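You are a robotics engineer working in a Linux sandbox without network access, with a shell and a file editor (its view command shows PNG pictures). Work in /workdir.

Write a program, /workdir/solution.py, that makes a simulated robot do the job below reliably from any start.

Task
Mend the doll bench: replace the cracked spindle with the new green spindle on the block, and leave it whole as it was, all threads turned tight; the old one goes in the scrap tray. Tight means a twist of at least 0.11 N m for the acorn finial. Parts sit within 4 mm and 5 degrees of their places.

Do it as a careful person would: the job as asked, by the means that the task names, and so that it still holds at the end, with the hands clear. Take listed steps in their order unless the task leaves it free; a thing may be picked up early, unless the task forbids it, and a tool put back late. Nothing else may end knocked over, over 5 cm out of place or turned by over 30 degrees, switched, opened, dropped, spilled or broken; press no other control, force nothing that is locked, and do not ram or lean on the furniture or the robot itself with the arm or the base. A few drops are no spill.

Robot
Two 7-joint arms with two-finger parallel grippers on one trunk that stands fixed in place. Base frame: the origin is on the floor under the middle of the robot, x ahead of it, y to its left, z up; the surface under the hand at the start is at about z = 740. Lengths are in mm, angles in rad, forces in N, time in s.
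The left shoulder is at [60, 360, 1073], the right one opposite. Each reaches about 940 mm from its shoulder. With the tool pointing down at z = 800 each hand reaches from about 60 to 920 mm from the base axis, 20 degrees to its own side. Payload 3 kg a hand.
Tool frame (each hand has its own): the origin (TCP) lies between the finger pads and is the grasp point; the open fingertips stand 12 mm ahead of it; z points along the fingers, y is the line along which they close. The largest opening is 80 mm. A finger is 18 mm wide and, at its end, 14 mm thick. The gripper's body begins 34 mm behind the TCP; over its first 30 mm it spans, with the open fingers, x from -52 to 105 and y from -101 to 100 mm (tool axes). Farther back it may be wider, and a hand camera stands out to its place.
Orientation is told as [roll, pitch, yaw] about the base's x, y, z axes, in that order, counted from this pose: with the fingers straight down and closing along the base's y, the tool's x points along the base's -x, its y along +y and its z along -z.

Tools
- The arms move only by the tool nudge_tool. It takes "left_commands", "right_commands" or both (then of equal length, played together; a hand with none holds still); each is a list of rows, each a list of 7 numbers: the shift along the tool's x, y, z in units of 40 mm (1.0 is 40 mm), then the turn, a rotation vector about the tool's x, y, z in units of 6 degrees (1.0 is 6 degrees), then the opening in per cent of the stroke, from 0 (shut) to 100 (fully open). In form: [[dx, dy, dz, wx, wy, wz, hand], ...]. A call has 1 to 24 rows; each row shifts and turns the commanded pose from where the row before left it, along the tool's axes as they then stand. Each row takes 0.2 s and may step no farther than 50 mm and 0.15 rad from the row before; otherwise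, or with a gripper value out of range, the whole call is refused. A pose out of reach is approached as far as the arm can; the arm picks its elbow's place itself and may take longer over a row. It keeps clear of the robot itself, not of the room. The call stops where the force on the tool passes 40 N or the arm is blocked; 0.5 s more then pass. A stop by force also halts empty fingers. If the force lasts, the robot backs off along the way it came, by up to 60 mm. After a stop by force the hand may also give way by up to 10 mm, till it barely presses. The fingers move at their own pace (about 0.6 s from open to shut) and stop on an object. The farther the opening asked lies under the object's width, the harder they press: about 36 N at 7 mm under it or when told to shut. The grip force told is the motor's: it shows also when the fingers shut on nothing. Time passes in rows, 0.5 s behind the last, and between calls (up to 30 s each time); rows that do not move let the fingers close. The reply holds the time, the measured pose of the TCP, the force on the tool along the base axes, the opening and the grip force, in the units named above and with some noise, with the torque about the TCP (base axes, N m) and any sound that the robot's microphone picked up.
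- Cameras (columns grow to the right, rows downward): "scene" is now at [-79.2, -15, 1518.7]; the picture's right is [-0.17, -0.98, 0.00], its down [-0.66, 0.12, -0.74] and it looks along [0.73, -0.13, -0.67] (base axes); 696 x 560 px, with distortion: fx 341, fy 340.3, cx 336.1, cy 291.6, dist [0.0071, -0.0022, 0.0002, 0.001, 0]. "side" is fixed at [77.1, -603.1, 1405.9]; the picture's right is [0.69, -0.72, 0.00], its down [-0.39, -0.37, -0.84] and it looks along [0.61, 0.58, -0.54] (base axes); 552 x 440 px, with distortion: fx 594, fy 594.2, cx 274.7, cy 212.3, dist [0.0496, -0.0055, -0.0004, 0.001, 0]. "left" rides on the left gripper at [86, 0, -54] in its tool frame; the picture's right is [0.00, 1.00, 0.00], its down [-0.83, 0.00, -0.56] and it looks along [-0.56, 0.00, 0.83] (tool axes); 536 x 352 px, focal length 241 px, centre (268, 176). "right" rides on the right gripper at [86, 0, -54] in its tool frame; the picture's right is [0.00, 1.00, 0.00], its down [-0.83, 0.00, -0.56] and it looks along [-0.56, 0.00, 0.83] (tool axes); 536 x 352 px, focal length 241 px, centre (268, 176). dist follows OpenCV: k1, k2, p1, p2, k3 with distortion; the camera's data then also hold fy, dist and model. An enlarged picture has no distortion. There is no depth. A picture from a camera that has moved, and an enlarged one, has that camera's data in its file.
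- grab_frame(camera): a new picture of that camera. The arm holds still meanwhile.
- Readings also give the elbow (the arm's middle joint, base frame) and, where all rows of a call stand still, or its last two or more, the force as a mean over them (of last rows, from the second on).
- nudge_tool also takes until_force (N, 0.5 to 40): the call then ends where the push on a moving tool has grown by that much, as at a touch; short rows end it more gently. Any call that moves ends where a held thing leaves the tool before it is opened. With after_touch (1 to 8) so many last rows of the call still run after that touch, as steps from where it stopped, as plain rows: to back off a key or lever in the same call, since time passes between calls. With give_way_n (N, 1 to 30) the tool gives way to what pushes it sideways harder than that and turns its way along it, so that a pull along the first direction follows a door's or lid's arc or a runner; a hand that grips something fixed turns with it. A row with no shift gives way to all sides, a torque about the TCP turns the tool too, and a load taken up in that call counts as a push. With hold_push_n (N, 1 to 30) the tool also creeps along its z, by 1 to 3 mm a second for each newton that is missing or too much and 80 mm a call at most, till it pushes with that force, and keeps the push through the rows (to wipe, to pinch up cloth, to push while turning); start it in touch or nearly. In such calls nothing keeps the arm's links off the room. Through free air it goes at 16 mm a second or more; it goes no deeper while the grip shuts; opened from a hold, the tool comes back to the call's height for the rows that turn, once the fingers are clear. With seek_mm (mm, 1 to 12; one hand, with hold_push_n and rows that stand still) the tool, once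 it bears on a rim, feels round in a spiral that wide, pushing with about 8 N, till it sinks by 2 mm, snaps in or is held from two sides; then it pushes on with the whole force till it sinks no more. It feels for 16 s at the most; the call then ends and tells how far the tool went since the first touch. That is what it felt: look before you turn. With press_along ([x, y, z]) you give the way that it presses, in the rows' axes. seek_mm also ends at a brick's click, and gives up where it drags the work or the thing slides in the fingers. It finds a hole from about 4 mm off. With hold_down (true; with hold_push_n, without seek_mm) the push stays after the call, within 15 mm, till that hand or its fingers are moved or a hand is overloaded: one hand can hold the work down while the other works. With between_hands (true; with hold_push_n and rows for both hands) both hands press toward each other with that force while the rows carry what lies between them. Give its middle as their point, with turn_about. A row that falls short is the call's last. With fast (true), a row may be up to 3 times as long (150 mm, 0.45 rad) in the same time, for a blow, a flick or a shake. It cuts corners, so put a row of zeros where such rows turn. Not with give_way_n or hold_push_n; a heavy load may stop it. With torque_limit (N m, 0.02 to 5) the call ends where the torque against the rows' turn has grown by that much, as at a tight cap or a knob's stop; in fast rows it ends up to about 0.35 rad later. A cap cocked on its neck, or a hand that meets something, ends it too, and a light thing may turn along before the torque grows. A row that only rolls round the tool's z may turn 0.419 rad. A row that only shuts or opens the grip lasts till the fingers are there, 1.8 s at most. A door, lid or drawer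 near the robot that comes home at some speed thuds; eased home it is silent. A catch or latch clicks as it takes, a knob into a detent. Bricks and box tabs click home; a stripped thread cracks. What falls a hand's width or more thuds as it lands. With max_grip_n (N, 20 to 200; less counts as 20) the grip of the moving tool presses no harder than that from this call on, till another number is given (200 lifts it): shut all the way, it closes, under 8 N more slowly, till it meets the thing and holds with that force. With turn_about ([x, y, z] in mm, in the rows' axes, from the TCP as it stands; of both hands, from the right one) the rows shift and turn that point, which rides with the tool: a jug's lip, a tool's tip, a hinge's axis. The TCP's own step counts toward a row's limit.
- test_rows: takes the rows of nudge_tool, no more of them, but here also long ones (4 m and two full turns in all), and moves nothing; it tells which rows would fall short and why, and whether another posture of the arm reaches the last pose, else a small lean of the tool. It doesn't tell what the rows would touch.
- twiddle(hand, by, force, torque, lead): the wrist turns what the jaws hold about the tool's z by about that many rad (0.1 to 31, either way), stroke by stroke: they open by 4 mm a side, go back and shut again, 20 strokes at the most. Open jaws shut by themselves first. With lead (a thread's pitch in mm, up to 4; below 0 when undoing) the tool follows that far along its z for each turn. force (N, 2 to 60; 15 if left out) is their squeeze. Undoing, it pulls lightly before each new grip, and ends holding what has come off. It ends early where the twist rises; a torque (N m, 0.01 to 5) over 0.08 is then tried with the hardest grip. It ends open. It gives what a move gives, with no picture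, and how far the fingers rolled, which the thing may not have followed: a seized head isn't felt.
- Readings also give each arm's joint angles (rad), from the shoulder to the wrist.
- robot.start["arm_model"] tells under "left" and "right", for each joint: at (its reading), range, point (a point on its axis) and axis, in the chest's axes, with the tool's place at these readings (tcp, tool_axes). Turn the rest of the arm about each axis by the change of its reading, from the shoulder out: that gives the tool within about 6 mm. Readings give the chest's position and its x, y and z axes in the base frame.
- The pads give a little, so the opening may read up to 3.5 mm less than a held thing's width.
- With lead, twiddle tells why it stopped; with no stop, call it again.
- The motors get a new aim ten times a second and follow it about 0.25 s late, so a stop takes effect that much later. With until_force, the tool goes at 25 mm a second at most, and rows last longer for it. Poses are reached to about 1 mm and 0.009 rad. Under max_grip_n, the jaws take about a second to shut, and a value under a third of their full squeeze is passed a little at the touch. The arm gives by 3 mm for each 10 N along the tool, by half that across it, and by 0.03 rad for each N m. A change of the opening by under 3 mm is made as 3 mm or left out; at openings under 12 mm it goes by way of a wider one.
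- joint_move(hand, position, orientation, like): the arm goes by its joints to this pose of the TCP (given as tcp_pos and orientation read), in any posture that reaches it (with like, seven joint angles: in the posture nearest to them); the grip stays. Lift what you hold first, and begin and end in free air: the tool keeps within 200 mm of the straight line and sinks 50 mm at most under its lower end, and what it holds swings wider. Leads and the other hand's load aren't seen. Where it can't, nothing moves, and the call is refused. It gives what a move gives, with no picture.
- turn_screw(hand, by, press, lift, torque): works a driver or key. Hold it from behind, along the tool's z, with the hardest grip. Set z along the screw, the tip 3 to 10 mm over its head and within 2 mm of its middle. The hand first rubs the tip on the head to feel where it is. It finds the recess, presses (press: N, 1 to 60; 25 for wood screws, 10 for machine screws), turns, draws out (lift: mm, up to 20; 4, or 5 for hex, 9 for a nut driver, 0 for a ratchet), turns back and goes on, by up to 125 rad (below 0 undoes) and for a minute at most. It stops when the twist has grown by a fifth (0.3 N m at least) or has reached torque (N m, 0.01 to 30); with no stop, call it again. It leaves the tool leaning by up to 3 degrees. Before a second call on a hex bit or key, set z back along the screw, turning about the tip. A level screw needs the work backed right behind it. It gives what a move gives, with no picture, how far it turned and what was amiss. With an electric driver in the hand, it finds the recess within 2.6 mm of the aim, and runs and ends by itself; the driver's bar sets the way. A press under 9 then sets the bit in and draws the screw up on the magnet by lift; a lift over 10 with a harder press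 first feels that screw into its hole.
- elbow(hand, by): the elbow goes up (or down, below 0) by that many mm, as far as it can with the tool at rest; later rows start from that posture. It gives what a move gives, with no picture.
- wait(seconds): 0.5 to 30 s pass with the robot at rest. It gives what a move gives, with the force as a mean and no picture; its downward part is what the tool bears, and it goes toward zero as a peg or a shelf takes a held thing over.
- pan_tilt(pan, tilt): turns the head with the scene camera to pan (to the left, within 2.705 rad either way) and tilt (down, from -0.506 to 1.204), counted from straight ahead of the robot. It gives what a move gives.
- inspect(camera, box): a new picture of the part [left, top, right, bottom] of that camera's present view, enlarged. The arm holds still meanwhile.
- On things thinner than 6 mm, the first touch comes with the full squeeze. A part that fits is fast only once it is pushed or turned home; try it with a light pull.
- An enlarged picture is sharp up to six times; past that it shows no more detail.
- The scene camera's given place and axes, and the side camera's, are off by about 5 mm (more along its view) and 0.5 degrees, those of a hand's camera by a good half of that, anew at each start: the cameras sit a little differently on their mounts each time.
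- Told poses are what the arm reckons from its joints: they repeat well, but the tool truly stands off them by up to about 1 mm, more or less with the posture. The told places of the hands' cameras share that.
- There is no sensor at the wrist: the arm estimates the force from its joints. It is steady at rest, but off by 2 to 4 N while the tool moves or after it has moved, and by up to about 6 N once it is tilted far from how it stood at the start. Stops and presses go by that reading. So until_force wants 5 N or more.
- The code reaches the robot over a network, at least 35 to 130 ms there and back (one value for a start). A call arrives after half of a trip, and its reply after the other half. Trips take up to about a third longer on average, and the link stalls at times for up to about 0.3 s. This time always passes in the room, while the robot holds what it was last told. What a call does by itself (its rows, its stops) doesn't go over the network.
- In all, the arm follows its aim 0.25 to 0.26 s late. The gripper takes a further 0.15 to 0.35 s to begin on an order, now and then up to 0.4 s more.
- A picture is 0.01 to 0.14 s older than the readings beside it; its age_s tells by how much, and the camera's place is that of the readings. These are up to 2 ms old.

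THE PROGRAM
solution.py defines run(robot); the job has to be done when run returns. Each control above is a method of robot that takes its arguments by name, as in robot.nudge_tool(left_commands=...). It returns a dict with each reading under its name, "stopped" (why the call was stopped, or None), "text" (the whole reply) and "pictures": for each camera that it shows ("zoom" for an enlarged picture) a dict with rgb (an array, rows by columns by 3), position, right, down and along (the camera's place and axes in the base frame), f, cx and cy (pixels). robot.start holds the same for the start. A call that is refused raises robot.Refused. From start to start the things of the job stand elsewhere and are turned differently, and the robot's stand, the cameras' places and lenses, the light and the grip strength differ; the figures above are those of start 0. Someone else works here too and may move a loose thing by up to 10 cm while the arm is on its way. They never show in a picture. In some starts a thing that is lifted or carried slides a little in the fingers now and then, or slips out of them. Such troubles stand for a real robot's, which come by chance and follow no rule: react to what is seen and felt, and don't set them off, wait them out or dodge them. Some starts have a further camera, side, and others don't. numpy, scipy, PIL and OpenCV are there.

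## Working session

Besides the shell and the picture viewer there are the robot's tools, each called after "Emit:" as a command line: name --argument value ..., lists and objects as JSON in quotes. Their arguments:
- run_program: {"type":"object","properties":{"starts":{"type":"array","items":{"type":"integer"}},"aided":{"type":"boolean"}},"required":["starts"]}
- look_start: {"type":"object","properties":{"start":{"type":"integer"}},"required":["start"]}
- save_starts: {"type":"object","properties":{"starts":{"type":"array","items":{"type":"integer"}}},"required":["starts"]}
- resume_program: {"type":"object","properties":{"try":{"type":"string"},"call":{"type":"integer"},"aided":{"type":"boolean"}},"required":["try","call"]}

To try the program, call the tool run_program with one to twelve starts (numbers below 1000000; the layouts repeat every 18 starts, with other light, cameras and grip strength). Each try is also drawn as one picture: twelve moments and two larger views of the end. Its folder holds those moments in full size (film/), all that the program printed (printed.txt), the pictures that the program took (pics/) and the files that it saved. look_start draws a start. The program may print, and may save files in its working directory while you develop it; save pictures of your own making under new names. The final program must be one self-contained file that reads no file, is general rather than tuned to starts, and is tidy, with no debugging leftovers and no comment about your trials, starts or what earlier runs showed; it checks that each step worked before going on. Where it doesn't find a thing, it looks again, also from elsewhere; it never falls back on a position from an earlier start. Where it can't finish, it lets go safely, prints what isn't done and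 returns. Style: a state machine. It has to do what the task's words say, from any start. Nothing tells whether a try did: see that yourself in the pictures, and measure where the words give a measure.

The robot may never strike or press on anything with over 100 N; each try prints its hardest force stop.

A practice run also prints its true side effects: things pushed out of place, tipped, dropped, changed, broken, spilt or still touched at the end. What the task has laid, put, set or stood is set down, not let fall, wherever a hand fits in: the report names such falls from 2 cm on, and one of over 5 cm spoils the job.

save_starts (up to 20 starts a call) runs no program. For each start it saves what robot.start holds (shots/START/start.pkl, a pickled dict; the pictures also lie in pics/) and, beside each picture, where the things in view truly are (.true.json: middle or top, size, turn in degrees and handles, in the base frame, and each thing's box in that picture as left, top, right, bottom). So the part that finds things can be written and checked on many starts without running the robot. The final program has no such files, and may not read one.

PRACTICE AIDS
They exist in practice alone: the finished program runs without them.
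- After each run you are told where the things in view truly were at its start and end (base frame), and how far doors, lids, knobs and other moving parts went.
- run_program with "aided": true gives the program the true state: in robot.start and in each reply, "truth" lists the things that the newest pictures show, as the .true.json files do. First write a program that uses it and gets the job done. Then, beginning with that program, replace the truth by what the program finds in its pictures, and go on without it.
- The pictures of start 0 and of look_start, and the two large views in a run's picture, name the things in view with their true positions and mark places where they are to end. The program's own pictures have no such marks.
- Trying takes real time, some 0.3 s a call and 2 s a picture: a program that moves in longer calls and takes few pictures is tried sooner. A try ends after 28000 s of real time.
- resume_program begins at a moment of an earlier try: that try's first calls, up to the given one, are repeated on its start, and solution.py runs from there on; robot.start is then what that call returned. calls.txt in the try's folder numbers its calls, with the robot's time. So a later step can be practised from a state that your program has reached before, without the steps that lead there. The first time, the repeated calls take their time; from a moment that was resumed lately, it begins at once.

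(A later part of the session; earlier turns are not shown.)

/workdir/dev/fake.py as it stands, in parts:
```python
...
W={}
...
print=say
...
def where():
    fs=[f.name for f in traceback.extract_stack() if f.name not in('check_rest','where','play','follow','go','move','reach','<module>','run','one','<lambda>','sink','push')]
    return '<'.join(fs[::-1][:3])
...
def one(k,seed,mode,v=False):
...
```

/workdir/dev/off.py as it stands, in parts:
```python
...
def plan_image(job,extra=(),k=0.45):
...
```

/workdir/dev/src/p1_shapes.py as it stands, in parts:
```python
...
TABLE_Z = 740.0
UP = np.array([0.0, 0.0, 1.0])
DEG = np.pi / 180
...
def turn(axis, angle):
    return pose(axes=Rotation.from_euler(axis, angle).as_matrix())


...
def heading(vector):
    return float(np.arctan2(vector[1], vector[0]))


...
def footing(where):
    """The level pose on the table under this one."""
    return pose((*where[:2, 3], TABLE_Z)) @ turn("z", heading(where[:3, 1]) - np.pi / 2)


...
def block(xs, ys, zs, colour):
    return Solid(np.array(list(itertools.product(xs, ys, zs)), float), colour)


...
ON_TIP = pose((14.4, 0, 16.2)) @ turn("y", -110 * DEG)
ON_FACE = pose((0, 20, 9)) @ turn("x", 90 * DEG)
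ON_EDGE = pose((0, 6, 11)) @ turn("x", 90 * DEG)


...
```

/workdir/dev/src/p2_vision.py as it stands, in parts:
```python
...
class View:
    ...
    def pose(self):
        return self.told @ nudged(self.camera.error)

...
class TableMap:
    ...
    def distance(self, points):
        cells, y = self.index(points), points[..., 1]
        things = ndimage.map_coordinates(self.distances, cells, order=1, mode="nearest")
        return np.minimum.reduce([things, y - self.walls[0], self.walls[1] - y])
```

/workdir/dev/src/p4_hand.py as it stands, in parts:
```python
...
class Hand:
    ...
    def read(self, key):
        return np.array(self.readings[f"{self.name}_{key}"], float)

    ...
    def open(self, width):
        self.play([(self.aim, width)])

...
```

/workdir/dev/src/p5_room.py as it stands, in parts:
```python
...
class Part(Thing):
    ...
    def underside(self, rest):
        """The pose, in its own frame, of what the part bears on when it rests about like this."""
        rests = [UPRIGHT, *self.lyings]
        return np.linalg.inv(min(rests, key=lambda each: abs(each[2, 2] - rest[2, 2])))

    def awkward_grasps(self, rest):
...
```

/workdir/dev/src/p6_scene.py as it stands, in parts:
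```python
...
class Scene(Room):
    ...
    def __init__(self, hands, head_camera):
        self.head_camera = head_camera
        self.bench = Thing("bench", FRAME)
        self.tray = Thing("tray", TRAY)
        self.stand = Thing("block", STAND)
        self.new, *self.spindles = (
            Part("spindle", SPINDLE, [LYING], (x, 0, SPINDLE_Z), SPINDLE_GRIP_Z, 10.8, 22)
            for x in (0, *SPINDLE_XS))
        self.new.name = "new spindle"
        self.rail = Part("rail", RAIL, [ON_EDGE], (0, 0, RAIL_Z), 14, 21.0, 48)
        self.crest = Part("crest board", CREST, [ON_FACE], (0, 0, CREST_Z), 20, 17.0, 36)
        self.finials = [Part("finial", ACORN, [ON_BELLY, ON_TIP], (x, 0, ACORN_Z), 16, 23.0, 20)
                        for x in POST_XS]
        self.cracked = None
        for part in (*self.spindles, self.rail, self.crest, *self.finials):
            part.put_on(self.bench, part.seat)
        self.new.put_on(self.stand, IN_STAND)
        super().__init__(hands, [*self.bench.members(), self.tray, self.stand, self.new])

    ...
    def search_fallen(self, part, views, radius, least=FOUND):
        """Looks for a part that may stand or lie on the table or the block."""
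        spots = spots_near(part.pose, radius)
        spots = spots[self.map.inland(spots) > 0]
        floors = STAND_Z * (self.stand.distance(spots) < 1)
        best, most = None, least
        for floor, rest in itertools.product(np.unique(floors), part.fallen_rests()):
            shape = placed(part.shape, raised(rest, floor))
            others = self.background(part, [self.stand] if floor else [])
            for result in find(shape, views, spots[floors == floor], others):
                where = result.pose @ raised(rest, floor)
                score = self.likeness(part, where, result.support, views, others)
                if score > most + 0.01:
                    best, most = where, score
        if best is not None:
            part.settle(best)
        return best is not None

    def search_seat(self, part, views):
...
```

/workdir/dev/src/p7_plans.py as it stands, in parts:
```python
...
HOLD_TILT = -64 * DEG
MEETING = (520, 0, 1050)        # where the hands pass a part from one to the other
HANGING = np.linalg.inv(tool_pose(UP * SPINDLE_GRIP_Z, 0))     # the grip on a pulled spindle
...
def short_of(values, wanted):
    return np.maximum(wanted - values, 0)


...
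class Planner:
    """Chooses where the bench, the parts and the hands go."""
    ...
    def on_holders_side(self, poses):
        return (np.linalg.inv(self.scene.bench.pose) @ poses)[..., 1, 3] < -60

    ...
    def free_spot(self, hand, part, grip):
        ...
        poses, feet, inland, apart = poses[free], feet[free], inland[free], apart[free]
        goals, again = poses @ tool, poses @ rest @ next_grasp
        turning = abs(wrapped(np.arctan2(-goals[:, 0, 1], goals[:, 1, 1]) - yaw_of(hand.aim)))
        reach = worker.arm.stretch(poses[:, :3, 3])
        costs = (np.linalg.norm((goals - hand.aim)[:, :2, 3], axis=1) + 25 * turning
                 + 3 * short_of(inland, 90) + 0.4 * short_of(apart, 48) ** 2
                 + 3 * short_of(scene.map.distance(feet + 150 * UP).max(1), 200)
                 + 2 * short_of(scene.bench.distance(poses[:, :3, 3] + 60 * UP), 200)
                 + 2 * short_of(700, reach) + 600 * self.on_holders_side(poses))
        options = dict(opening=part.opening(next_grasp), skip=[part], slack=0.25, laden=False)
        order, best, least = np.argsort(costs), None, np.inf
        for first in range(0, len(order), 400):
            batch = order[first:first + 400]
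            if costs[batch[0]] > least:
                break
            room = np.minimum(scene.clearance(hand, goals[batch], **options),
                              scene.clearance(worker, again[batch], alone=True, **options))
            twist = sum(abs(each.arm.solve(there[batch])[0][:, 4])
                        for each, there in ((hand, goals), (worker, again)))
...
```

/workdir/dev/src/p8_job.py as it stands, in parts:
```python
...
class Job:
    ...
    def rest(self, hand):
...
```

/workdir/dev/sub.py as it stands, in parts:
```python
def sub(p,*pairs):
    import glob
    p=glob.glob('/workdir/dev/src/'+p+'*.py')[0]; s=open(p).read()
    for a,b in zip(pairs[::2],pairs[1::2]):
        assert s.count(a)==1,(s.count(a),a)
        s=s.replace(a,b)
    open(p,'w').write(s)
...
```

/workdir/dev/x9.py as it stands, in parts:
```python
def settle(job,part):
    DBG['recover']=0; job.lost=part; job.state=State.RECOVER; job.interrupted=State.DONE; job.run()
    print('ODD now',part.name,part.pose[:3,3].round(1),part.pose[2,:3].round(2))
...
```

```bash
cd /workdir; cat dev/src/p2_vision.py; cat dev/src/p4_hand.py
```

```text
# -------------------------------------------------------------------------------- vision

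Fit = namedtuple("Fit", "pose support count")
ON_TABLE = (60, 60, 0, 0, 0, 0.8)       # how far a fit may shift and turn, in the shape's axes
ROUND_ON_TABLE = (60, 60, 0, 0, 0, 0)
PROPPED = (60, 60, 30, 0, 0.2, 0.8)
CAMERA_PLAY = (3, 3, 4, 0.006, 0.006, 0.006)
WORKTOP = block((480, 900), (-550, 450), (TABLE_Z - 1, TABLE_Z), PLAIN)
BALL_CORNERS = np.array([c for c in itertools.product((-1, 0, 1), repeat=3) if any(c)], float)
BALL_CORNERS *= 1.15 / np.linalg.norm(BALL_CORNERS, axis=1, keepdims=True)


def ramp(value, low, high):
    return np.clip((value - low) / (high - low), 0, 1).astype(np.float32)


def sample(image, pixels):
    """The image's values at these (x, y) places, 0 outside it."""
    return ndimage.map_coordinates(image, [pixels[..., 1], pixels[..., 0]], order=1)


def told_pose(picture):
    axes = np.column_stack([picture[key] for key in ("right", "down", "along")])
    return pose(picture["position"], axes)


class Camera:
    """A camera, with what is known of how it sits differently from the way it is told."""

    def __init__(self, name, picture, carrier=np.eye(4)):
        self.name = name
        self.mount = np.linalg.inv(carrier) @ told_pose(picture)
        self.focal, self.centre = picture["f"], np.array([picture["cx"], picture["cy"]])
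        self.size = np.array(picture["rgb"].shape[1::-1])
        self.error = np.zeros(6)

    def box(self, points, carrier=np.eye(4)):
        """The part of the picture that shows these points."""
        local = apply(np.linalg.inv(carrier @ self.mount), points)
        pixels = local[:, :2] / np.maximum(local[:, 2:], 10) * self.focal + self.centre
        low = np.clip(pixels.min(0), 0, self.size - 61)
        return [int(x) for x in (*low, *np.clip(pixels.max(0), low + 60, self.size - 1))]


class View:
    """A picture, sorted by colours, with the depth at which the robot's own parts cover it."""

    def __init__(self, camera, picture, fingers, balls):
        self.camera = camera
        self.told = told_pose(picture)
        self.focal = picture["f"]
        self.centre = np.array([picture["cx"], picture["cy"]]) - 0.5
        rgb = picture["rgb"].astype(np.float32)
        self.size = np.array(rgb.shape[1::-1])
        self.cover = np.where(self.draw(fingers)[0] > 0, 0, np.inf)
        for middle, radius in balls:
            depth = apply(np.linalg.inv(self.pose), middle)[2] - radius
            inside = self.draw([Solid(middle + radius * BALL_CORNERS, HIDDEN)])[0] > 0
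            self.cover[inside] = np.minimum(self.cover[inside], depth)
        self.cover = ndimage.minimum_filter(self.cover, 5)
        self.masked = self.cover < np.inf

        r, g, b = cv2.split(cv2.GaussianBlur(rgb, (0, 0), 0.6))
        self.tint = {GREEN: g - r, YELLOW: (r + g) / 2 - b, GREY: b - r, PALE: r - b}
        r, g, b = np.log(r + 8), np.log(g + 8), np.log(b + 8)
        green = ramp(g - np.maximum(r, b), 0.1, 0.26)
        yellow = np.minimum(ramp(np.minimum(r, g) - b, 0.55, 0.85), ramp(r - g, -0.15, -0.05))
        warmth = cv2.GaussianBlur(r - b, (0, 0), 1.0)
        dull = (green + yellow < 0.3) & ~self.masked
        table = dull & (self.draw([WORKTOP])[0] > 0)
        table |= np.sum(table) < 500
        warmth -= np.percentile(warmth[table], 70, method="nearest")
        light = g - np.median(g[table & (abs(warmth) < 0.06)])
        grey = ramp(-warmth, 0.1, 0.26) * ramp(-light, -0.25, -0.05) * (1 - green)
        pale = ramp(warmth, 0.05, 0.17) * (1 - green) * (1 - yellow)
        self.light = light
        self.match = {GREEN: green, YELLOW: yellow, GREY: grey, PALE: pale}
        self.wood = dull & (abs(warmth) + 0.2 * np.maximum(light, 0) < 0.13)

    @property
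    def pose(self):
        return self.told @ nudged(self.camera.error)

    def pixels(self, local):
        return local[..., :2] / np.maximum(local[..., 2:], 1.0) * self.focal + self.centre

    def project(self, points):
        return self.pixels(apply(np.linalg.inv(self.pose), points))

    def lookup(self, image, pixels, outside):
        x, y = np.moveaxis(np.rint(pixels).astype(int), -1, 0)
        inside = (x >= 0) & (y >= 0) & (x < self.size[0]) & (y < self.size[1])
        return np.where(inside, image[y * inside, x * inside], outside)

    def draw(self, solids):
        """An image of the solids' colours, the highest on top, and their rims in camera axes."""
        inverse = np.linalg.inv(self.pose)
        labels = np.zeros(self.size[::-1], np.uint8)
        rims = [None] * len(solids)
        for i in np.argsort([solid.corners[:, 2].max() for solid in solids], kind="stable"):
            local = apply(inverse, solids[i].corners)
            ahead, behind = local[local[:, 2] >= 10], local[local[:, 2] < 10]
            if len(ahead) < 3:
                continue
            share = (ahead[:, None, 2:] - 10) / (ahead[:, None, 2:] - behind[:, 2:])
            cuts = ahead[:, None] + share * (behind - ahead[:, None])
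            local = np.vstack([ahead, cuts.reshape(-1, 3)])
            pixels = self.pixels(local).astype(np.float32)
            hull = cv2.convexHull(pixels, returnPoints=False)[:, 0]
            cv2.fillConvexPoly(labels, np.rint(pixels[hull] * 8).astype(np.int32),
                               solids[i].colour, shift=3)
            rims[i] = local[hull]
        return labels, rims

    def taken_by(self, solids):
        """The pixels on or next to these solids."""
        return ndimage.maximum_filter(self.draw(solids)[0], 5) > 0

    def overlap(self, solids, others):
        """Pixels that both the solids and their patch of colour cover, and that either does."""
        colour = min(solid.colour for solid in solids)
        free = ~self.taken_by(others) & ~self.masked
        drawn, seen = self.draw(solids)[0] == colour, (self.match[colour] > 0.5) & free
        patches, _ = ndimage.label(seen)
        seen = np.isin(patches, patches[drawn & seen])
        seen = ndimage.binary_dilation(seen) & free
        return np.sum(drawn & seen), np.sum(drawn & free | seen) + 0.15 * np.sum(drawn & ~free)

    def darkest(self, solids, others):
        """How much darker the darkest spot on the solids is than what lies round it."""
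        inside = (self.draw(solids)[0] > 0) & ~self.taken_by(others) & ~self.masked
        inside = ndimage.binary_erosion(inside, iterations=3)
        size = int(0.4 * np.sqrt(inside.sum())) | 1
        dips = ndimage.grey_closing(self.light, size) - self.light
        return ndimage.uniform_filter(dips, 3)[inside].max(initial=0)

    def outline(self, solids, others):
        """Points on the colour edges that the solids should show, with normals and colours."""
        labels, rims = self.draw(solids + others)
        shown = [(rim, solid.colour) for rim, solid in zip(rims, solids)
                 if rim is not None and solid.colour != HIDDEN]
        if not shown:
            return np.zeros((0, 3)), np.zeros((0, 2)), np.zeros(0, int)
        starts = np.vstack([rim for rim, _ in shown])
        ends = np.vstack([np.roll(rim, -1, 0) for rim, _ in shown])
        colours = np.concatenate([np.full(len(rim), colour) for rim, colour in shown])
        steps = self.pixels(ends) - self.pixels(starts)
        lengths = np.linalg.norm(steps, axis=1) + 1e-9
        total = np.cumsum(lengths)
        along = np.arange(0.5, total[-1], np.clip(total[-1] / 400, 1.5, 4))
        edge = np.searchsorted(total, along)
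        share = (1 - (total[edge] - along) / lengths[edge])[:, None]
        near, far = (1 - share) / starts[edge, 2:], share / ends[edge, 2:]
        points = (starts[edge] * near + ends[edge] * far) / (near + far)
        normals = steps[edge, ::-1] * (1, -1) / lengths[edge, None]
        colours = colours[edge]
        pixels = self.pixels(points)
        inner = self.lookup(labels, pixels - 1.2 * normals, HIDDEN)
        outer = self.lookup(labels, pixels + 2.2 * normals, HIDDEN)
        plain = colours == PLAIN
        keep = (inner == colours) & (outer != colours) & (outer != HIDDEN)
        keep &= ~plain | (outer == GREEN) | (outer == YELLOW)
        keep &= points[:, 2] < self.lookup(self.cover, pixels, 0)
        normals[plain] *= -1
        return points[keep], normals[keep], np.where(plain, outer, colours)[keep]

    def relief(self, solids, shifts, within):
        """For each shift of the solids, the share of their outline where the brightness changes."""
        points, normals, _ = self.outline(solids, [])
        pixels = self.project(apply(self.pose, points) + shifts[:, None])
        x, y = (self.lookup(ndimage.gaussian_filter(self.light, 1, order), pixels, 0)
                for order in ((0, 1), (1, 0)))
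        nx, ny = normals.T
        across = abs(x * nx + y * ny) - abs(x * ny - y * nx)
        counted = self.lookup(within & ~self.masked, pixels, False)
        return (ramp(across, 0.005, 0.025) * counted).sum(1) / ((0.7 * counted + 0.3).sum(1) + 1)

    def edges(self, pixels, normals, colours, reach):
        """How far along each normal the picture's edge lies, and how clear it is (0 to 1)."""
        offsets = np.arange(-reach - 3, reach + 3.1, 0.5)
        lines = pixels[:, None] + normals[:, None] * offsets[:, None]
        match, tint = np.zeros((2,) + lines.shape[:2])
        for colour in np.unique(colours):
            rows = colours == colour
            match[rows] = sample(self.match[colour], lines[rows])
            tint[rows] = sample(self.tint[colour], lines[rows])
        smooth = ndimage.uniform_filter1d(match, 3, axis=1)
        drop = smooth[:, 3:-9] - smooth[:, 9:-3]
        best = np.argmax(drop * (1 - 0.4 * abs(offsets[6:-6]) / reach), axis=1)
        rows = np.arange(len(best))
        window = best[:, None] + np.arange(2, 11)
        slope = np.maximum(-np.gradient(tint, axis=1)[rows[:, None], window], 1e-6) ** 2
        return (slope * offsets[window]).sum(1) / slope.sum(1), ramp(drop[rows, best], 0.2, 0.6)


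def fit(shape, start, views, play, others=(), reach=12, calibrate=()):
    """Moves the shape, and the cameras to calibrate, till its outline lies on the pictures'."""
    play = np.concatenate([play] + [CAMERA_PLAY] * len(calibrate)) + 1e-9
    state = np.concatenate([np.zeros(6)] + [camera.error for camera in calibrate])
    reaches = [r for r in (30, 20, 12, 8, 5) if r <= reach] + [3, 3, 3]
    for reach in reaches:
        where = start @ nudged(state[:6])
        slopes, misses, weights = [], [], []
        for view in views:
            points, normals, colours = view.outline(placed(shape, where), list(others))
            miss, weight = view.edges(view.pixels(points), normals, colours, reach)
            pull = np.column_stack([normals, -(normals * points[:, :2]).sum(1) / points[:, 2]])
            pull *= view.focal / points[:, 2:]
            to_shape = np.linalg.inv(where) @ view.pose
            own_pull = pull @ to_shape[:3, :3].T
            slope = np.zeros((len(points), len(state)))
            slope[:, :6] = np.hstack([own_pull, np.cross(apply(to_shape, points), own_pull)])
            if view.camera in calibrate:
                first = 6 + 6 * calibrate.index(view.camera)
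                slope[:, first:first + 6] = -np.hstack([pull, np.cross(points, pull)])
            slopes.append(slope)
            misses.append(miss)
            weights.append(weight)
        slope, miss, weight = np.vstack(slopes) * play, np.hstack(misses), np.hstack(weights)
        left = miss
        for scale in (0.6, 0.4, 0.25, 0.2):
            weighed = slope.T * weight / (1 + (left / (scale * reach)) ** 2) / 2
            step = np.linalg.solve(weighed @ slope + np.eye(len(state)),
                                   weighed @ miss - state / play)
            left = miss - slope @ step
        state += step * play
        for i, camera in enumerate(calibrate):
            camera.error = state[6 + 6 * i:12 + 6 * i].copy()
    agree = weight * (abs(left) < 1.5)
    leverage = np.column_stack([np.ones(len(left)), abs(slope[:, :6][:, play[:6] > 10])])
    support = np.min(agree @ leverage / (leverage.sum(0) + 1e-9))
    return Fit(start @ nudged(state[:6]), float(support), len(left))


def candidates(shape, views, spots, others, count=6):
    """The likeliest poses of a shape on these spots of the table."""
    solids = [solid for solid in shape if solid.colour < PLAIN]
    random = np.random.default_rng(0)
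    core, colours = [], []
    for solid in solids:
        number = int(np.clip(np.ptp(solid.corners, axis=0).max() / 8, 2, 20))
        core.append(random.dirichlet(np.full(len(solid.corners), 2 / len(solid.corners)), number)
                    @ solid.corners)
        colours += [solid.colour] * number
    core, colours = np.vstack(core), np.array(colours)
    corners = np.vstack([solid.corners for solid in solids])
    low, high = corners.min(0) - 16, corners.max(0) + 16
    shares = [(x, y, 0.5) for x in np.linspace(0, 1, 5) for y in np.linspace(0, 1, 5)
              if {x, y} & {0, 1}]
    halo = low + np.array(shares) * (high - low)
    anchor = core[np.argmin(np.linalg.norm(core[:, :2], axis=1))]

    maps = []
    for view in views:
        unseen = view.taken_by(others) | view.masked
        match = {c: ndimage.maximum_filter(view.match[c], 3) for c in set(colours)}
        match[0] = np.maximum.reduce(list(match.values()))
        maps.append({c: np.where(unseen, np.nan, image) for c, image in match.items()})

    def shows(points, colour):
        values = np.array([view.lookup(match[colour], view.project(points), np.nan)
                           for view, match in zip(views, maps)])
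        axes = (0,) + tuple(range(2, values.ndim))
        return np.nansum(values, axes) / (np.isfinite(values).sum(axes) + 0.1 * values[0, 0].size)

    if len(spots):
        spots = spots[shows(spots + anchor * UP, 0) > 0.45]
    if not len(spots):
        return []
    size = np.ptp(corners[:, :2], axis=0).max()
    yaws = np.arange(0, 360, 6 if size > 50 else 360) * DEG
    scores = np.zeros((len(spots), len(yaws)))
    for k, yaw in enumerate(yaws):
        for colour in set(colours):
            points = apply(turn("z", yaw), core[colours == colour])
            scores[:, k] += shows(spots[:, None] + points, colour) / len(set(colours))
        scores[:, k] -= 0.7 * shows(spots[:, None] + apply(turn("z", yaw), halo), 0)
    found = []
    while len(found) < count and scores.max() > 0.2:
        i, k = np.unravel_index(scores.argmax(), scores.shape)
        found.append(pose(spots[i]) @ turn("z", yaws[k]))
        close = np.linalg.norm(spots - spots[i], axis=1) < 25
        scores[np.ix_(close, abs(wrapped(yaws - yaws[k])) < 0.5)] = 0
    return found


def find(shape, views, spots, others):
    """Fits of a shape to whatever looks like it on these spots of the table."""
    fits = [fit(shape, guess, views, ON_TABLE, others, reach=8)
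            for guess in candidates(shape, views, spots, others)]
    return [result for result in fits if result.count >= 15]


class TableMap:
    """Where the table is bare, and how far any point is from unknown things on it or from walls."""

    CELL = 10.0
    CORNER = np.array([250.0, -850.0, TABLE_Z])
    SHAPE = (100, 170, 40)
    STEEPEST, TALLEST = 2.7, 280.0      # of what is taken to rise behind the bare table

    def __init__(self, views, known):
        cells = np.stack([*np.indices(self.SHAPE[:2]), np.zeros(self.SHAPE[:2])], -1)
        cells = cells * self.CELL + self.CORNER
        seen, bare, covered = np.zeros((3,) + self.SHAPE[:2])
        for view in views:
            pixels = view.project(cells)
            taken = view.taken_by(known)
            open_to_view = view.lookup(~taken & ~view.masked, pixels, False)
            seen += open_to_view
            bare += open_to_view & view.lookup(view.wood, pixels, False)
            covered += view.lookup(taken, pixels, False)
        top = np.where(seen > 0, bare > 0.4 * seen, covered > 0)
        top |= ndimage.binary_closing(top, np.ones((3, 3))) & (covered > 0)
        blobs, count = ndimage.label(~top)
        top |= (np.bincount(blobs.ravel(), minlength=count + 1) < 10)[blobs]
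        blobs, _ = ndimage.label(ndimage.binary_opening(top, np.ones((3, 3))))
        self.top = blobs == 1 + np.bincount(blobs.ravel(), minlength=2)[1:].argmax()
        self.spots = cells[self.top][:, :2]
        self.walls = self.spots[:, 1].min() - 5, self.spots[:, 1].max() + 5
        self.shore = ndimage.distance_transform_edt(self.top) * self.CELL

        rows = np.arange(self.SHAPE[0])[:, None]
        front = np.median(self.top.argmax(0)[self.top.any(0)])
        last_bare = np.maximum.accumulate(np.where(self.top, rows, front + 3), axis=0)
        self.heights = np.clip((rows - last_bare) * self.CELL * self.STEEPEST, 0, self.TALLEST)
        empty = np.arange(self.SHAPE[2]) * self.CELL >= self.heights[..., None]
        self.distances = (ndimage.distance_transform_edt(empty) - 0.5) * self.CELL

    def index(self, points):
        return np.moveaxis((np.asarray(points) - self.CORNER) / self.CELL, -1, 0)

    def inland(self, points):
        """How far these points lie within the bare table."""
        return ndimage.map_coordinates(self.shore, self.index(points)[:2], order=1)

    def distance(self, points):
        cells, y = self.index(points), points[..., 1]
        things = ndimage.map_coordinates(self.distances, cells, order=1, mode="nearest")
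        return np.minimum.reduce([things, y - self.walls[0], self.walls[1] - y])


# --------------------------------------------------------------------------------- hands

RATED_GRIP = 36.0
PAD_MIDDLE = np.array([0.0, 0.0, 3.5])


class Setback(Exception):
    """A step went wrong in a way that a fresh look and another try may mend."""


class Cramped(Setback):
    """A hand has no room for its next step."""


class Astray(Setback):
    """A loose part doesn't stand as it was left."""

    def __init__(self, part):
        super().__init__(f"the {part.name} doesn't stand as it was left")
        self.part = part


class Hand:
    """One arm with its gripper and camera. It is moved on from the pose it was last told."""

    def __init__(self, robot, name, readings):
        self.robot, self.name, self.readings = robot, name, readings
        chest = pose(readings["chest position"], np.array(readings["chest axes"]).T)
        self.arm = Arm(readings["arm_model"][name], chest)
        self.side = np.sign(self.arm.shoulder[1])
        self.camera = Camera(name, readings["pictures"][name], self.pose)
        self.aim = self.pose
        self.opening = min(self.width, 80.0)
        self.hardest = RATED_GRIP
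        self.shut_width = 0.0   # at which the jaws last came to a stop
        self.load = None        # the part held,
        self.grip = None        # and its pose in the tool frame

    def read(self, key):
        return np.array(self.readings[f"{self.name}_{key}"], float)

    @property
    def pose(self):
        axes = Rotation.from_euler("xyz", self.read("orientation")).as_matrix()
        return pose(self.read("tcp_pos"), axes * (-1, 1, -1))

    @property
    def width(self):
        return float(self.read("gripper_width"))

    def has_lost_load(self):
        return self.load is not None and self.width < min(self.load.width, self.shut_width) - 4

    def call(self, control, /, **arguments):
        reply = getattr(self.robot, control)(**arguments)
        self.readings.update(reply)
        return reply

    def play(self, steps, **options):
        """One row for each (pose, opening); returns why the rows were stopped, if they were."""
        for first in range(0, len(steps), 24):
            rows = []
            for goal, self.opening in steps[first:first + 24]:
                step = np.linalg.inv(self.aim) @ goal
                turning = Rotation.from_matrix(step[:3, :3]).as_rotvec(degrees=True)
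                row = [*step[:3, 3] / 40, *turning / 6, self.opening / 0.8]
                rows.append(np.round(row, 7).tolist())
                self.aim = goal
            reply = self.call("nudge_tool", **{f"{self.name}_commands": rows}, **options)
            stop = reply["stopped"] or ("out of reach" if "out of reach" in reply["text"] else None)
            if stop or "hold_push_n" in options:
                self.aim = self.pose
            if stop:
                return stop
        return None

    def follow(self, path, opening=None, **options):
        opening = self.opening if opening is None else opening
        return self.play([(where, opening) for where in path + path[-1:]], **options)

    def reach(self, goal, step=20.0, **options):
        """A straight move that may end at a touch."""
        return self.follow(self.arm.between(self.aim, goal, step, step * 0.006), **options)

    def go(self, path, opening=None):
        """A move through free air, which has to arrive."""
        stop = self.follow(path, opening)
        shift, angle = gap(self.pose, path[-1])
        if not stop and (shift > 1.3 or angle > 0.013):
            self.aim = self.pose
            stop = self.reach(path[-1], 10)
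        if stop:
            raise Setback(f"the {self.name} hand was stopped: {stop}")

    def move(self, goal, step=20.0, opening=None):
        self.go(self.arm.between(self.aim, goal, step, min(step * 0.006, 0.14)), opening)

    def lift_elbow(self):
        """Brings the elbow back up if it has drifted aside, as all clearances count on that."""
        joints = np.vstack([self.read("joint angles"), self.arm.solve(self.aim[None])[0]])
        now, wanted = self.arm.chain(joints)[0][:, 3]
        if np.linalg.norm(wanted - now) > 45:
            self.call("elbow", hand=self.name, by=float(abs(wanted[2] - now[2]) + 12))

    def open(self, width):
        self.play([(self.aim, width)])

    def shut(self, force=None):
        """Grips with about this force, or else as hard as it can."""
        limit = force * RATED_GRIP / self.hardest if force else 200
        self.play([(self.aim, 0.0)] * 2, max_grip_n=limit)
        self.shut_width = self.width
        if not force:
            self.hardest = max(float(self.read("finger_force")), 20.0)

    def roll(self, start, angle):
        """Poses that turn the hand from the start about its own line, anticlockwise from above."""
        count = int(abs(angle) / 0.41) + 1
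        return [start @ turn("z", -angle * i / count) for i in range(1, count + 1)]

    def push(self, force, line=None, **options):
        """Presses straight down with this force, on the plumb line through a pose if given."""
        where = self.aim if line is None else at_height(line, self.aim[2, 3])
        along = [float(x) for x in -where[2, :3]]
        steps = [(where, self.opening)] * 3
        return self.play(steps, hold_push_n=force, press_along=along, **options)

    def sink(self, goal, force):
        """Goes down in short steps till it is at the goal or meets this force."""
        free = self.read("wrist_force")[2]
        for where in self.arm.between(self.aim, goal, 4, 0.1):
            stop = self.follow([where])
            if stop:
                raise Setback(f"the {self.name} hand was stopped: {stop}")
            if self.read("wrist_force")[2] - free > force:
                return

    def resting_force(self):
        """The upward force on the tool, at rest."""
        self.call("wait", seconds=0.5)
        return float(self.read("wrist_force")[2])

    def balls(self, joints, tools, opening=None):
        extra = finger_balls(self.width if opening is None else opening)
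        return self.arm.balls(joints, tools, extra)

    def balls_now(self):
        middles, radii = self.balls(self.read("joint angles")[None], self.pose[None])
        return middles[0], radii
```

```bash
cd /workdir; cat dev/fake.py; cat dev/f.sh; cat dev/sub.py; cat dev/build.py
```

```text
"""fake.py seed0 count mode[none|move|slip] [layout] [v]: planner-only runs"""
exec(open('/workdir/dev/off.py').read())
import time,copy,traceback,collections
def layout_blob(k):
    f=f'/tmp/layout{k}.pkl'
    run=[os.path.basename(r) for r in sorted(glob.glob('/workdir/runs/0[2345][1579]_start10*')) if r[-13:-10] in('027','039','041','045','051') and int(r[-4:])%18==k][-1]; n=int([l.split()[4] for l in open(f'/workdir/runs/{run}/log.txt') if l.startswith('== turn_bench')][0])
    job=state(run,n); sc=job.scene
    if os.path.exists(f): sc.map=pickle.load(open(f,'rb'))
    else:
        j2=state(run,n); vs=[rec_view(run,int(v[-8:-4]),j2)[0] for v in sorted(glob.glob(f'/workdir/runs/{run}/v*.pkl')) if int(v[-8:-4])<=n]
        sc.map=TableMap(vs[:-1],sc.solids()); pickle.dump(sc.map,open(f,'wb'))
    ref=Scene(job.hands,None)
    for t,r in zip(sc.things,ref.things):
        for a in ('grip_z','width','clear','round','lyings','misjudged'):
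            if hasattr(r,a): setattr(t,a,getattr(r,a))
    job.plan=Planner(sc,job.worker,job.holder); job.state=State.TURN_BENCH
    for h in job.hands: h.hardest=36.; h.shut_width=0
    return job
W={}
def say(*a):
    line=' '.join(map(str,a)); W['log'].append(line)
    if W['v']: builtins.print(line)
print=say
def setpose(h,P,w,f=0):
    rd=h.readings; rd[h.name+'_tcp_pos']=P[:3,3].copy(); rd[h.name+'_orientation']=Rotation.from_matrix(P[:3,:3]*(-1,1,-1)).as_euler('xyz')
    rd[h.name+'_joint angles']=h.arm.solve(P[None])[0][0]; rd[h.name+'_gripper_width']=w; rd[h.name+'_wrist_force']=[0,0,f]; rd[h.name+'_finger_force']=36
def free(c,margin=4):
    sc=W['job'].scene; pts=apply(c.pose,skin(c.whole()))
    return sc.distance(pts,c.members()).min()>margin and sc.map.inland(pts).min()>10 and (c is sc.bench or sc.distance(pts+45*UP,c.members()).min()>margin)
def play(self,steps,**o):
    job=W['job']; sc=job.scene; rng=W['rng']; W['rows']+=len(steps); W['calls']+=1
    P=np.array([s[0] for s in steps]); sl=self.arm.solve(P)[1]
    for a,b in zip([self.aim]+list(P),P):
        g=gap(a,b); rv=Rotation.from_matrix((np.linalg.inv(a)@b)[:3,:3]).as_rotvec()
        if g[0]>50 or g[1]>(0.419 if np.hypot(*rv[:2])<1e-4 and g[0]<1e-3 else 0.15): say('BAD step',g,where())
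    if sl.min()<-0.0: say('BAD reach',self.name,round(sl.min(),2),P[sl.argmin()][:3,3].round(),where())
    if where().split('<')[0] not in ('travel',):
        near=[t for t in sc.standing() if t.distance(P[:,:3,3]).min()<22]
        near+=[m for t in near for m in (t.base or t).members()]
        c=sc.clearance(self,P,min(steps[-1][1] or self.width,80),touch=near,slack=-2,laden=False,skip=[t for t in near if t.shape is SPINDLE and t.distance(P[:,:3,3]).min()<5])
        if c.min()<-5: say('BAD room',self.name,round(c.min()),P[c.argmin()][:3,3].round(),where())
    if self.load and W['mode']=='slip' and W['left'] and steps[-1][1]==0 and where().split('<')[0] in('travel','take_off','pick_up','build') and (len(steps)>4 or 'take_off' not in where()) and rng.random()<0.05:
        k=rng.integers(len(P)); part=self.load; keep=part.pose
        for _ in range(200):
            rests=part.fallen_rests(); rest=rests[-1] if part.shape is SPINDLE else rests[rng.integers(len(rests))]
            yaw=rng.uniform(0,6.3) if part.round else heading((P[k]@self.grip)[:3,0])+rng.normal()*.2
            part.pose=pose((*(P[k][:2,3]+rng.normal(size=2)*(25+_/2)),TABLE_Z))@turn('z',yaw)@rest
            if free(part,2): break
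        W['fallen'][id(part)]=part.pose; say('SLIP',part.name,job.state.name,part.pose[:3,3].round(),'stands' if stands(part.pose) else 'lies'); part.pose=keep
        W['left']-=1; self.aim=P[k]; setpose(self,P[k],0); return 'slipped'
    self.aim,self.opening=steps[-1]; w=self.opening
    if 'hold_push_n' in o and self.load is sc.new: self.aim=at_height(self.aim,TABLE_Z+SPINDLE_Z+75)
    if w<1:
        ps=[t for t in sc.things if isinstance(t,Part) and id(t) not in W['fallen']]
        for o_ in job.hands:
            if o_ is not self and o_.load: o_.load.pose=o_.aim@o_.grip
        t=self.load if self.load in ps else min(ps,key=lambda t:t.distance(self.aim[:3,3]))
        w=t.width if t is self.load or t.distance(self.aim[:3,3])<15 else 0
    setpose(self,self.aim,w,o.get('hold_push_n',0))
    return 'torque' if 'torque_limit' in o else None
def where():
    fs=[f.name for f in traceback.extract_stack() if f.name not in('check_rest','where','play','follow','go','move','reach','<module>','run','one','<lambda>','sink','push')]
    return '<'.join(fs[::-1][:3])
Hand.play=play
Hand.call=lambda self,c,**k:None
Hand.lift_elbow=lambda self:None
class V:
    def __init__(s,h): s.camera=h and h.camera
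Scene.look=lambda self,hand=None,at=None:V(hand)
def track(self,thing,views,*a,**k):
    rng=W['rng']; s=2 if thing is self.tray else .5
    c=thing.base if thing.base is self.stand else thing
    job=W['job']
    if W['mode']=='move' and W['left'] and c.base is None and not(c is self.bench and job.held_at) and where().split('<')[2] in('approach','scrap','hold','fit_part') and rng.random()<(.04 if c is self.bench else .12):
        P=c.pose
        for _ in range(50):
            c.settle(pose(level(rng.uniform(0,6.3))*rng.uniform(30,100))@P)
            if free(c) and all((c.distance(h.balls_now()[0])-h.balls_now()[1]).min()>0 for h in self.hands): W['left']-=1; say('MOVE',c.name,job.state.name,where(),P[:2,3].round(),c.pose[:2,3].round()); break
        else: c.settle(P)
    if thing.base is None and not(thing is self.bench and job.held_at):
        foot,rest=footing(thing.pose),rest_of(thing.pose)
        thing.settle(foot@pose((*rng.normal(size=2)*s,0))@turn('z',rng.normal()*s*.3*DEG)@rest)
    return True
Scene.track=track
def check_grip(self,hand,view):
    if abs(hand.width-hand.load.width)>4: raise Setback('no longer held')
    return True
Scene.check_rest=lambda self,part,view:self.track(part,[view])
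Scene.check_grip=check_grip
def on_bench(self,part,view): return part.rest if part.base is self.bench else None
Scene.on_bench=on_bench
def misfit(part,seen,wanted): return 0 if seen is not None else np.inf
def watch(self): self.stand_by(); return V(self.holder)
Job.watch=watch
def search_fallen(self,part,views,radius):
    if id(part) in W['fallen']: part.settle(W['fallen'].pop(id(part)))
    return True
Scene.search_fallen=search_fallen
_hf=Job.has_fallen_home
def has_fallen_home(self,part,views): self.watch(); return False
Job.has_fallen_home=has_fallen_home
_TM=TableMap
def one(k,seed,mode,v=False):
    global TableMap
    TableMap=_TM; job=layout_blob(k); m=job.scene.map; TableMap=lambda *a:m
    W.update(job=job,rng=np.random.default_rng(seed),log=[],v=v,mode=mode,left=1,fallen={},rows=0,calls=0)
    for h in job.hands: setpose(h,h.aim,h.width)
    job.scene.track(job.scene.tray,[]) if mode=='none' else None
    t=time.process_time()
    try: job.run()
    except Exception: say('CRASH',' | '.join(l.strip() for l in traceback.format_exc().split('\n') if l.strip(' ~^'))[-400:])
    g=gap(job.bench.pose,job.first_pose)
    return W['log'],time.process_time()-t,g
if __name__=='__main__':
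    s0,n,mode=int(sys.argv[1]),int(sys.argv[2]),sys.argv[3]
    for seed in range(s0,s0+n):
        log,t,g=one(seed%18,seed,mode,'v' in sys.argv)
        ok=log[-1].startswith('The bench'); c=collections.Counter(re.sub(r'Trying to [^:]*:','!!',l) for l in log[:len(log)-ok])
        builtins.print(seed,'L%d'%(seed%18),'OK' if ok else 'FAIL',f"{t:.0f}s rows{W['rows']} home{g[0]:.0f}/{g[1]/DEG:.0f}",' ; '.join(f'{k}x{n}' if n>1 else k for k,n in c.items())[:900],flush=True)
    if 'v' in sys.argv: cv2.imwrite('/workdir/pics/show.png',plan_image(W['job'],k=.7))
#!/bin/bash
# f.sh seed0 count mode
export OMP_NUM_THREADS=1 OPENBLAS_NUM_THREADS=1; cd /workdir; h=$(($2/2))
python3 dev/fake.py $1 $h $3 > /tmp/f1.txt 2>&1 &  python3 dev/fake.py $(($1+h)) $h $3 > /tmp/f2.txt 2>&1; wait; cat /tmp/f1.txt /tmp/f2.txt > /tmp/f_$3.txt
def sub(p,*pairs):
    import glob
    p=glob.glob('/workdir/dev/src/'+p+'*.py')[0]; s=open(p).read()
    for a,b in zip(pairs[::2],pairs[1::2]):
        assert s.count(a)==1,(s.count(a),a)
        s=s.replace(a,b)
    open(p,'w').write(s)
def between(p,start,end,new):
    import glob
    p=glob.glob('/workdir/dev/src/'+p+'*.py')[0]; s=open(p).read()
    a=s.index(start); b=s.index(end,a+1) if end else len(s)
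    open(p,'w').write(s[:a]+new+s[b:])
"""build.py [final] [stop=state] [resume=run:call] [exp=file]"""
import sys,glob,base64
src=''.join(open(f).read() for f in sorted(glob.glob('/workdir/dev/src/p*.py')))
a=dict((x.split('=')+[''])[:2] for x in sys.argv[1:])
if 'final' not in a:
    src+='\nSTOP_AT=%r\nRESUME=None\nEXPERIMENT=None\n'%a.get('stop')
    src+='MAXREC=%s\n'%a.get('rec',99)
    if 'resume' in a:
        run,n=a['resume'].split(':'); src+='RESUME=(%d,%r)\n'%(int(n),base64.b64encode(open(f'/workdir/runs/{run}/s{int(n):04d}.bin','rb').read()).decode())
    src+=open('/workdir/dev/debug.py').read()
    if 'exp' in a: src+=open(a['exp']).read()
open('/workdir/solution.py','w').write(src)
compile(src,'solution.py','exec')
```

```bash
cd /workdir; sed -n 1,45p dev/src/p3_arms.py; grep -n "footing\|rest_of" dev/src/*.py; cat dev/parktest.py | head -30; nproc
```

```text
# ---------------------------------------------------------------------------------- arms

HAND_BALLS = np.array(      # x, y, z and radius, in the tool frame
    [(0, y, z, 23) for y in np.linspace(-81, 81, 7) for z in (-55, -90)]
    + [(-35, 0, -64, 23), (88, 0, -65, 22), (58, 0, -85, 15), (35, 0, -100, 15),
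       (0, 0, -135, 52), (0, 0, -165, 70), (0, 0, -215, 52), (0, 0, -265, 52)], float)


def tool_pose(place, yaw, tilt=0.0, cant=0.0):
    """Fingers down; at yaw 0 the camera looks along x. A tilt lifts it, a cant its left side."""
    return pose(place, Rotation.from_euler("ZXY", (yaw, cant, np.pi + tilt)).as_matrix())


def yaw_of(tool):
    return heading(tool[:3, 1]) - np.pi / 2


def tilt_of(tool):
    return float(np.arctan2(tool[2, 0], -tool[2, 2]))


def cant_of(tool):
    return float(np.arctan2(tool[2, 1], np.linalg.norm(tool[:2, 1])))


def finger_balls(width):
    finger = [(x, y, 10, 3) for x in (-7, 7) for y in (2, 12)]
    finger += [(0, 7, 2, 9), (0, 10, -10, 11), (0, 15, -24, 13)]
    return np.array([(x, side * (width / 2 + y), z, radius) for side in (-1, 1)
                     for x, y, z, radius in finger])


class Arm:
    """One arm's kinematics, and balls that stand for its body."""

    def __init__(self, model, chest):
        self.at, self.limits = np.array(model["at"]), np.array(model["range"])
        self.points = apply(chest, model["point"])
        self.axes = np.array(model["axis"]) @ chest[:3, :3].T
        self.axes /= np.linalg.norm(self.axes, axis=1, keepdims=True)
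        self.tool = chest @ pose(model["tcp"], np.array(model["tool_axes"]).T)
        self.shoulder = self.points[0]
        self.sign = np.sign(self.axes[0, 2])
dev/src/p1_shapes.py:71:def footing(where):
dev/src/p1_shapes.py:76:def rest_of(where):
dev/src/p1_shapes.py:77:    """The pose as seen from its footing."""
dev/src/p1_shapes.py:78:    return np.linalg.inv(footing(where)) @ where
dev/src/p6_scene.py:75:        foot, rest = footing(thing.pose), rest_of(thing.pose)
dev/src/p6_scene.py:85:        thing.settle(footing(result.pose) @ rest)
dev/src/p6_scene.py:91:        fits = find(placed(thing.whole(), rest_of(where)), views, spots_near(where, radius),
dev/src/p6_scene.py:95:            thing.settle(best.pose @ rest_of(where))
dev/src/p6_scene.py:120:            self.bench.settle(footing(best.pose))
dev/src/p6_scene.py:183:        foot, rest = footing(board.pose), rest_of(board.pose)
dev/src/p8_job.py:102:            self.lost.pose = footing(hand.pose)
dev/src/p8_job.py:193:        close = [scene.look(hand, footing(thing.pose)[:3, 3] + around) for hand in self.hands]
dev/src/p8_job.py:265:            self.bench.settle(footing(hand.pose @ np.linalg.inv(top.rest @ grasp)))
exec(open('/workdir/dev/off.py').read())
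import time
rng=np.random.default_rng(0)
ims=[]
for run in sys.argv[1:]:
    n=int([l.split()[4] for l in open(f'/workdir/runs/{run}/log.txt') if l.startswith('== take_apart')][1])
    job=state(run,n); sc=job.scene; h=job.worker; t=time.time()
    sc.finials[0].put_on(sc.bench,sc.finials[0].seat)
    parts=[*sc.finials,sc.crest,sc.rail]
    for p in parts:
        gs=[tool_pose(UP*p.grip_z,y) for y in inward(p)] if p.round else p.grasps()
        g=gs[sc.by_room(h,p.pose@gs,opening=40,skip=[p])[0]]
        h.aim=raised(p.pose@g,p.clear); h.load=p; h.grip=np.linalg.inv(tool_pose(UP*p.grip_z,0) if p.round else g); p.put_on(None)
        try: p.pose=job.plan.parking_pose(h)
        except Setback as e: print(run,e); h.load=None; cv2.imwrite('/workdir/pics/show.png',plan_image(job))
        h.load=None
    ims.append(plan_image(job,k=0.27)); t=time.time()-t
    # the holder at its watch pose
    o=job.holder; w=job.plan.watch_pose(); o.readings[o.name+'_joint angles']=o.arm.solve(w[None])[0][0]; o.readings[o.name+'_tcp_pos']=w[:3,3]; o.readings[o.name+'_orientation']=Rotation.from_matrix(w[:3,:3]*(-1,1,-1)).as_euler('xyz')
    out=[]
    for p in [sc.new]+parts[::-1]:
        c=sc.stand if p is sc.new else p
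        P=c.pose; res=[0,0,0]
        for k in range(16):
            c.settle(pose(level(rng.uniform(0,6.3))*rng.uniform(40,100))@P)
            pts=apply(c.pose,c.skin)
            if sc.distance(np.vstack([pts,pts+40*UP]),c.members()).min()<8 or sc.map.inland(pts).min()<10: continue
            if sc.access(h,p.pose@p.grasps(),opening=p.width+17,skip=[p],alone=True).max()>2: res[0]+=1
            elif sc.access(h,p.pose@p.awkward_grasps(p.pose),opening=p.width+17,skip=[p],alone=True).max()>-2: res[1]+=1
            else: res[2]+=1
2
```

```bash
cd /workdir; cat > /tmp/ed.py <<'EOF'
exec(open('/workdir/dev/sub.py').read())
sub('p1','''    return pose((*where[:2, 3], TABLE_Z)) @ turn("z", heading(where[:3, 1]) - np.pi / 2)
''','''    yaw = heading(where[:3, 0]) if abs(where[2, 1]) > 0.7 else heading(where[:3, 1]) - np.pi / 2
    return pose((*where[:2, 3], TABLE_Z)) @ turn("z", yaw)
''','''ON_FACE = pose((0, 20, 9)) @ turn("x", 90 * DEG)
ON_EDGE = pose((0, 6, 11)) @ turn("x", 90 * DEG)
''','''ON_FACES = [pose((0, side * 20, 9)) @ turn("x", side * 90 * DEG) for side in (1, -1)]
ON_EDGES = [pose((0, side * 6, 11)) @ turn("x", side * 90 * DEG) for side in (1, -1)]
''')
sub('p6','[ON_EDGE]','ON_EDGES','[ON_FACE]','ON_FACES',
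'''        """Looks for a part that may stand or lie on the table or the block."""
''','''        """Looks for a part that may stand or lie on the table or the block.

        The ends of a board look alike, so it is taken to point about as it did before.
        """
''','''                    best, most = where, score
        if best is not None:
            part.settle(best)
''','''                    best, most = where, score
        if best is not None:
            backward = not part.round and best[:3, 0] @ part.pose[:3, 0] < 0
            part.settle(best @ turn("z", np.pi * backward))
''')
sub('p5','''        return np.linalg.inv(min(rests, key=lambda each: abs(each[2, 2] - rest[2, 2])))
''','''        return np.linalg.inv(max(rests, key=lambda each: each[2, :3] @ rest[2, :3]))
''')
sub('p8','self.lost.pose = footing(hand.pose)','self.lost.pose = footing(hand.pose @ hand.grip)')
sub('p2','''        last_bare = np''','''        self.front = self.CORNER[0] + front * self.CELL
        last_bare = np''')
sub('p7','''                 + 2 * short_of(700, reach) + 600 * self.on_holders_side(poses))
''','''                 + 2 * short_of(700, reach) + 600 * self.on_holders_side(poses)
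                 + 4 * part.round * short_of(poses[:, 0, 3] - scene.map.front, ROLLING_ROOM))
''','''MEETING = (520, 0, 1050) ''','''ROLLING_ROOM = 200              # between a round part and the table's edge
MEETING = (520, 0, 1050) ''')
EOF
python3 /tmp/ed.py; grep -rn "ON_FACE\b\|ON_EDGE\b" dev/*.py | head; rm -f /tmp/layout*.pkl
cat > dev/t21.py <<'EOF'
"""where are the finials parked in each layout (fake run)"""
import sys
a=sys.argv[1:]; sys.argv=['x']
__name__='x'
exec(open('/workdir/dev/fake.py').read())
ROLLING_ROOM=float(a[0])
_pp=Planner.parking_pose
class Stop(BaseException): pass
ims=[]
def pull(self): raise Stop
Job.pull=pull
for k in range(18):
    try: one(k,k,'none')
    except Stop: pass
    sc=W['job'].scene
    builtins.print(k,'front',sc.map.front,[(round(f.pose[0,3]-sc.map.front),round(sc.distance(f.pose[None,:3,3]+10*UP,[f])[0])) for f in sc.finials],W['log'],flush=True)
    ims.append(plan_image(W['job'],k=.25))
h=max(i.shape[0] for i in ims)
cv2.imwrite(f'/workdir/pics/park{a[0]}.png',np.vstack([np.hstack(ims[i:i+3]) for i in range(0,18,3)]))
EOF
export OMP_NUM_THREADS=1; (time python3 dev/t21.py 0 > /tmp/a.txt 2>&1) 2>&1 | grep real; python3 dev/t21.py 200 > /tmp/b.txt 2>&1; paste /tmp/a.txt /tmp/b.txt
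```

```text
real	0m0.749s
Traceback (most recent call last):	Traceback (most recent call last):
  File "/workdir/dev/t21.py", line 13, in <module>	  File "/workdir/dev/t21.py", line 13, in <module>
    try: one(k,k,'none')	    try: one(k,k,'none')
  File "<string>", line 105, in one	  File "<string>", line 105, in one
  File "<string>", line 11, in layout_blob	  File "<string>", line 8, in layout_blob
_pickle.PicklingError: Can't pickle <class 'x.TableMap'>: import of module 'x' failed	EOFError: Ran out of input
```

```bash
cd /workdir; rm -f /tmp/layout*.pkl
sed -i "s/^__name__='x'//; s/^exec(open('\/workdir\/dev\/fake.py').read())/exec(open('\/workdir\/dev\/fake.py').read().split(\"if __name__==\")[0])/" dev/t21.py
export OMP_NUM_THREADS=1; (time python3 dev/t21.py 0 > /tmp/a.txt 2>&1) 2>&1 | grep real; python3 dev/t21.py 200 > /tmp/b.txt 2>&1; paste /tmp/a.txt /tmp/b.txt
```

```text
real	2m33.868s
0 front 450.0 [(271, 63), (130, 53)] []	0 front 450.0 [(271, 61), (230, 56)] []
1 front 400.0 [(80, 64), (80, 68)] []	1 front 400.0 [(240, 57), (360, 59)] []
2 front 340.0 [(340, 55), (120, 67)] []	2 front 340.0 [(340, 55), (360, 61)] []
3 front 450.0 [(250, 68), (70, 51)] []	3 front 450.0 [(250, 48), (190, 48)] []
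4 front 400.0 [(220, 56), (61, 61)] []	4 front 400.0 [(220, 60), (381, 70)] []
5 front 450.0 [(290, 61), (29, 55)] []	5 front 450.0 [(290, 48), (229, 44)] []
6 front 450.0 [(310, 58), (150, 58)] []	6 front 450.0 [(310, 59), (170, 64)] []
7 front 500.0 [(180, 66), (300, 59)] []	7 front 500.0 [(180, 66), (300, 59)] []
8 front 500.0 [(200, 58), (40, 48)] []	8 front 500.0 [(200, 58), (260, 36)] []
9 front 350.0 [(209, 43), (170, 43)] []	9 front 350.0 [(209, 51), (350, 58)] []
10 front 340.0 [(280, 44), (220, 48)] []	10 front 340.0 [(280, 44), (220, 48)] []
11 front 500.0 [(240, 48), (240, 50)] []	11 front 500.0 [(240, 48), (240, 50)] []
12 front 500.0 [(321, 61), (241, 53)] []	12 front 500.0 [(321, 61), (241, 53)] []
13 front 500.0 [(300, 63), (140, 58)] []	13 front 500.0 [(300, 63), (300, 68)] []
14 front 450.0 [(370, 66), (130, 58)] []	14 front 450.0 [(370, 69), (210, 40)] []
15 front 500.0 [(220, 58), (100, 71)] []	15 front 500.0 [(220, 55), (260, 55)] []
16 front 450.0 [(110, 58), (330, 64)] []	16 front 450.0 [(229, 49), (250, 67)] []
17 front 330.0 [(269, 58), (70, 99)] []	17 front 330.0 [(269, 66), (350, 70)] []
```

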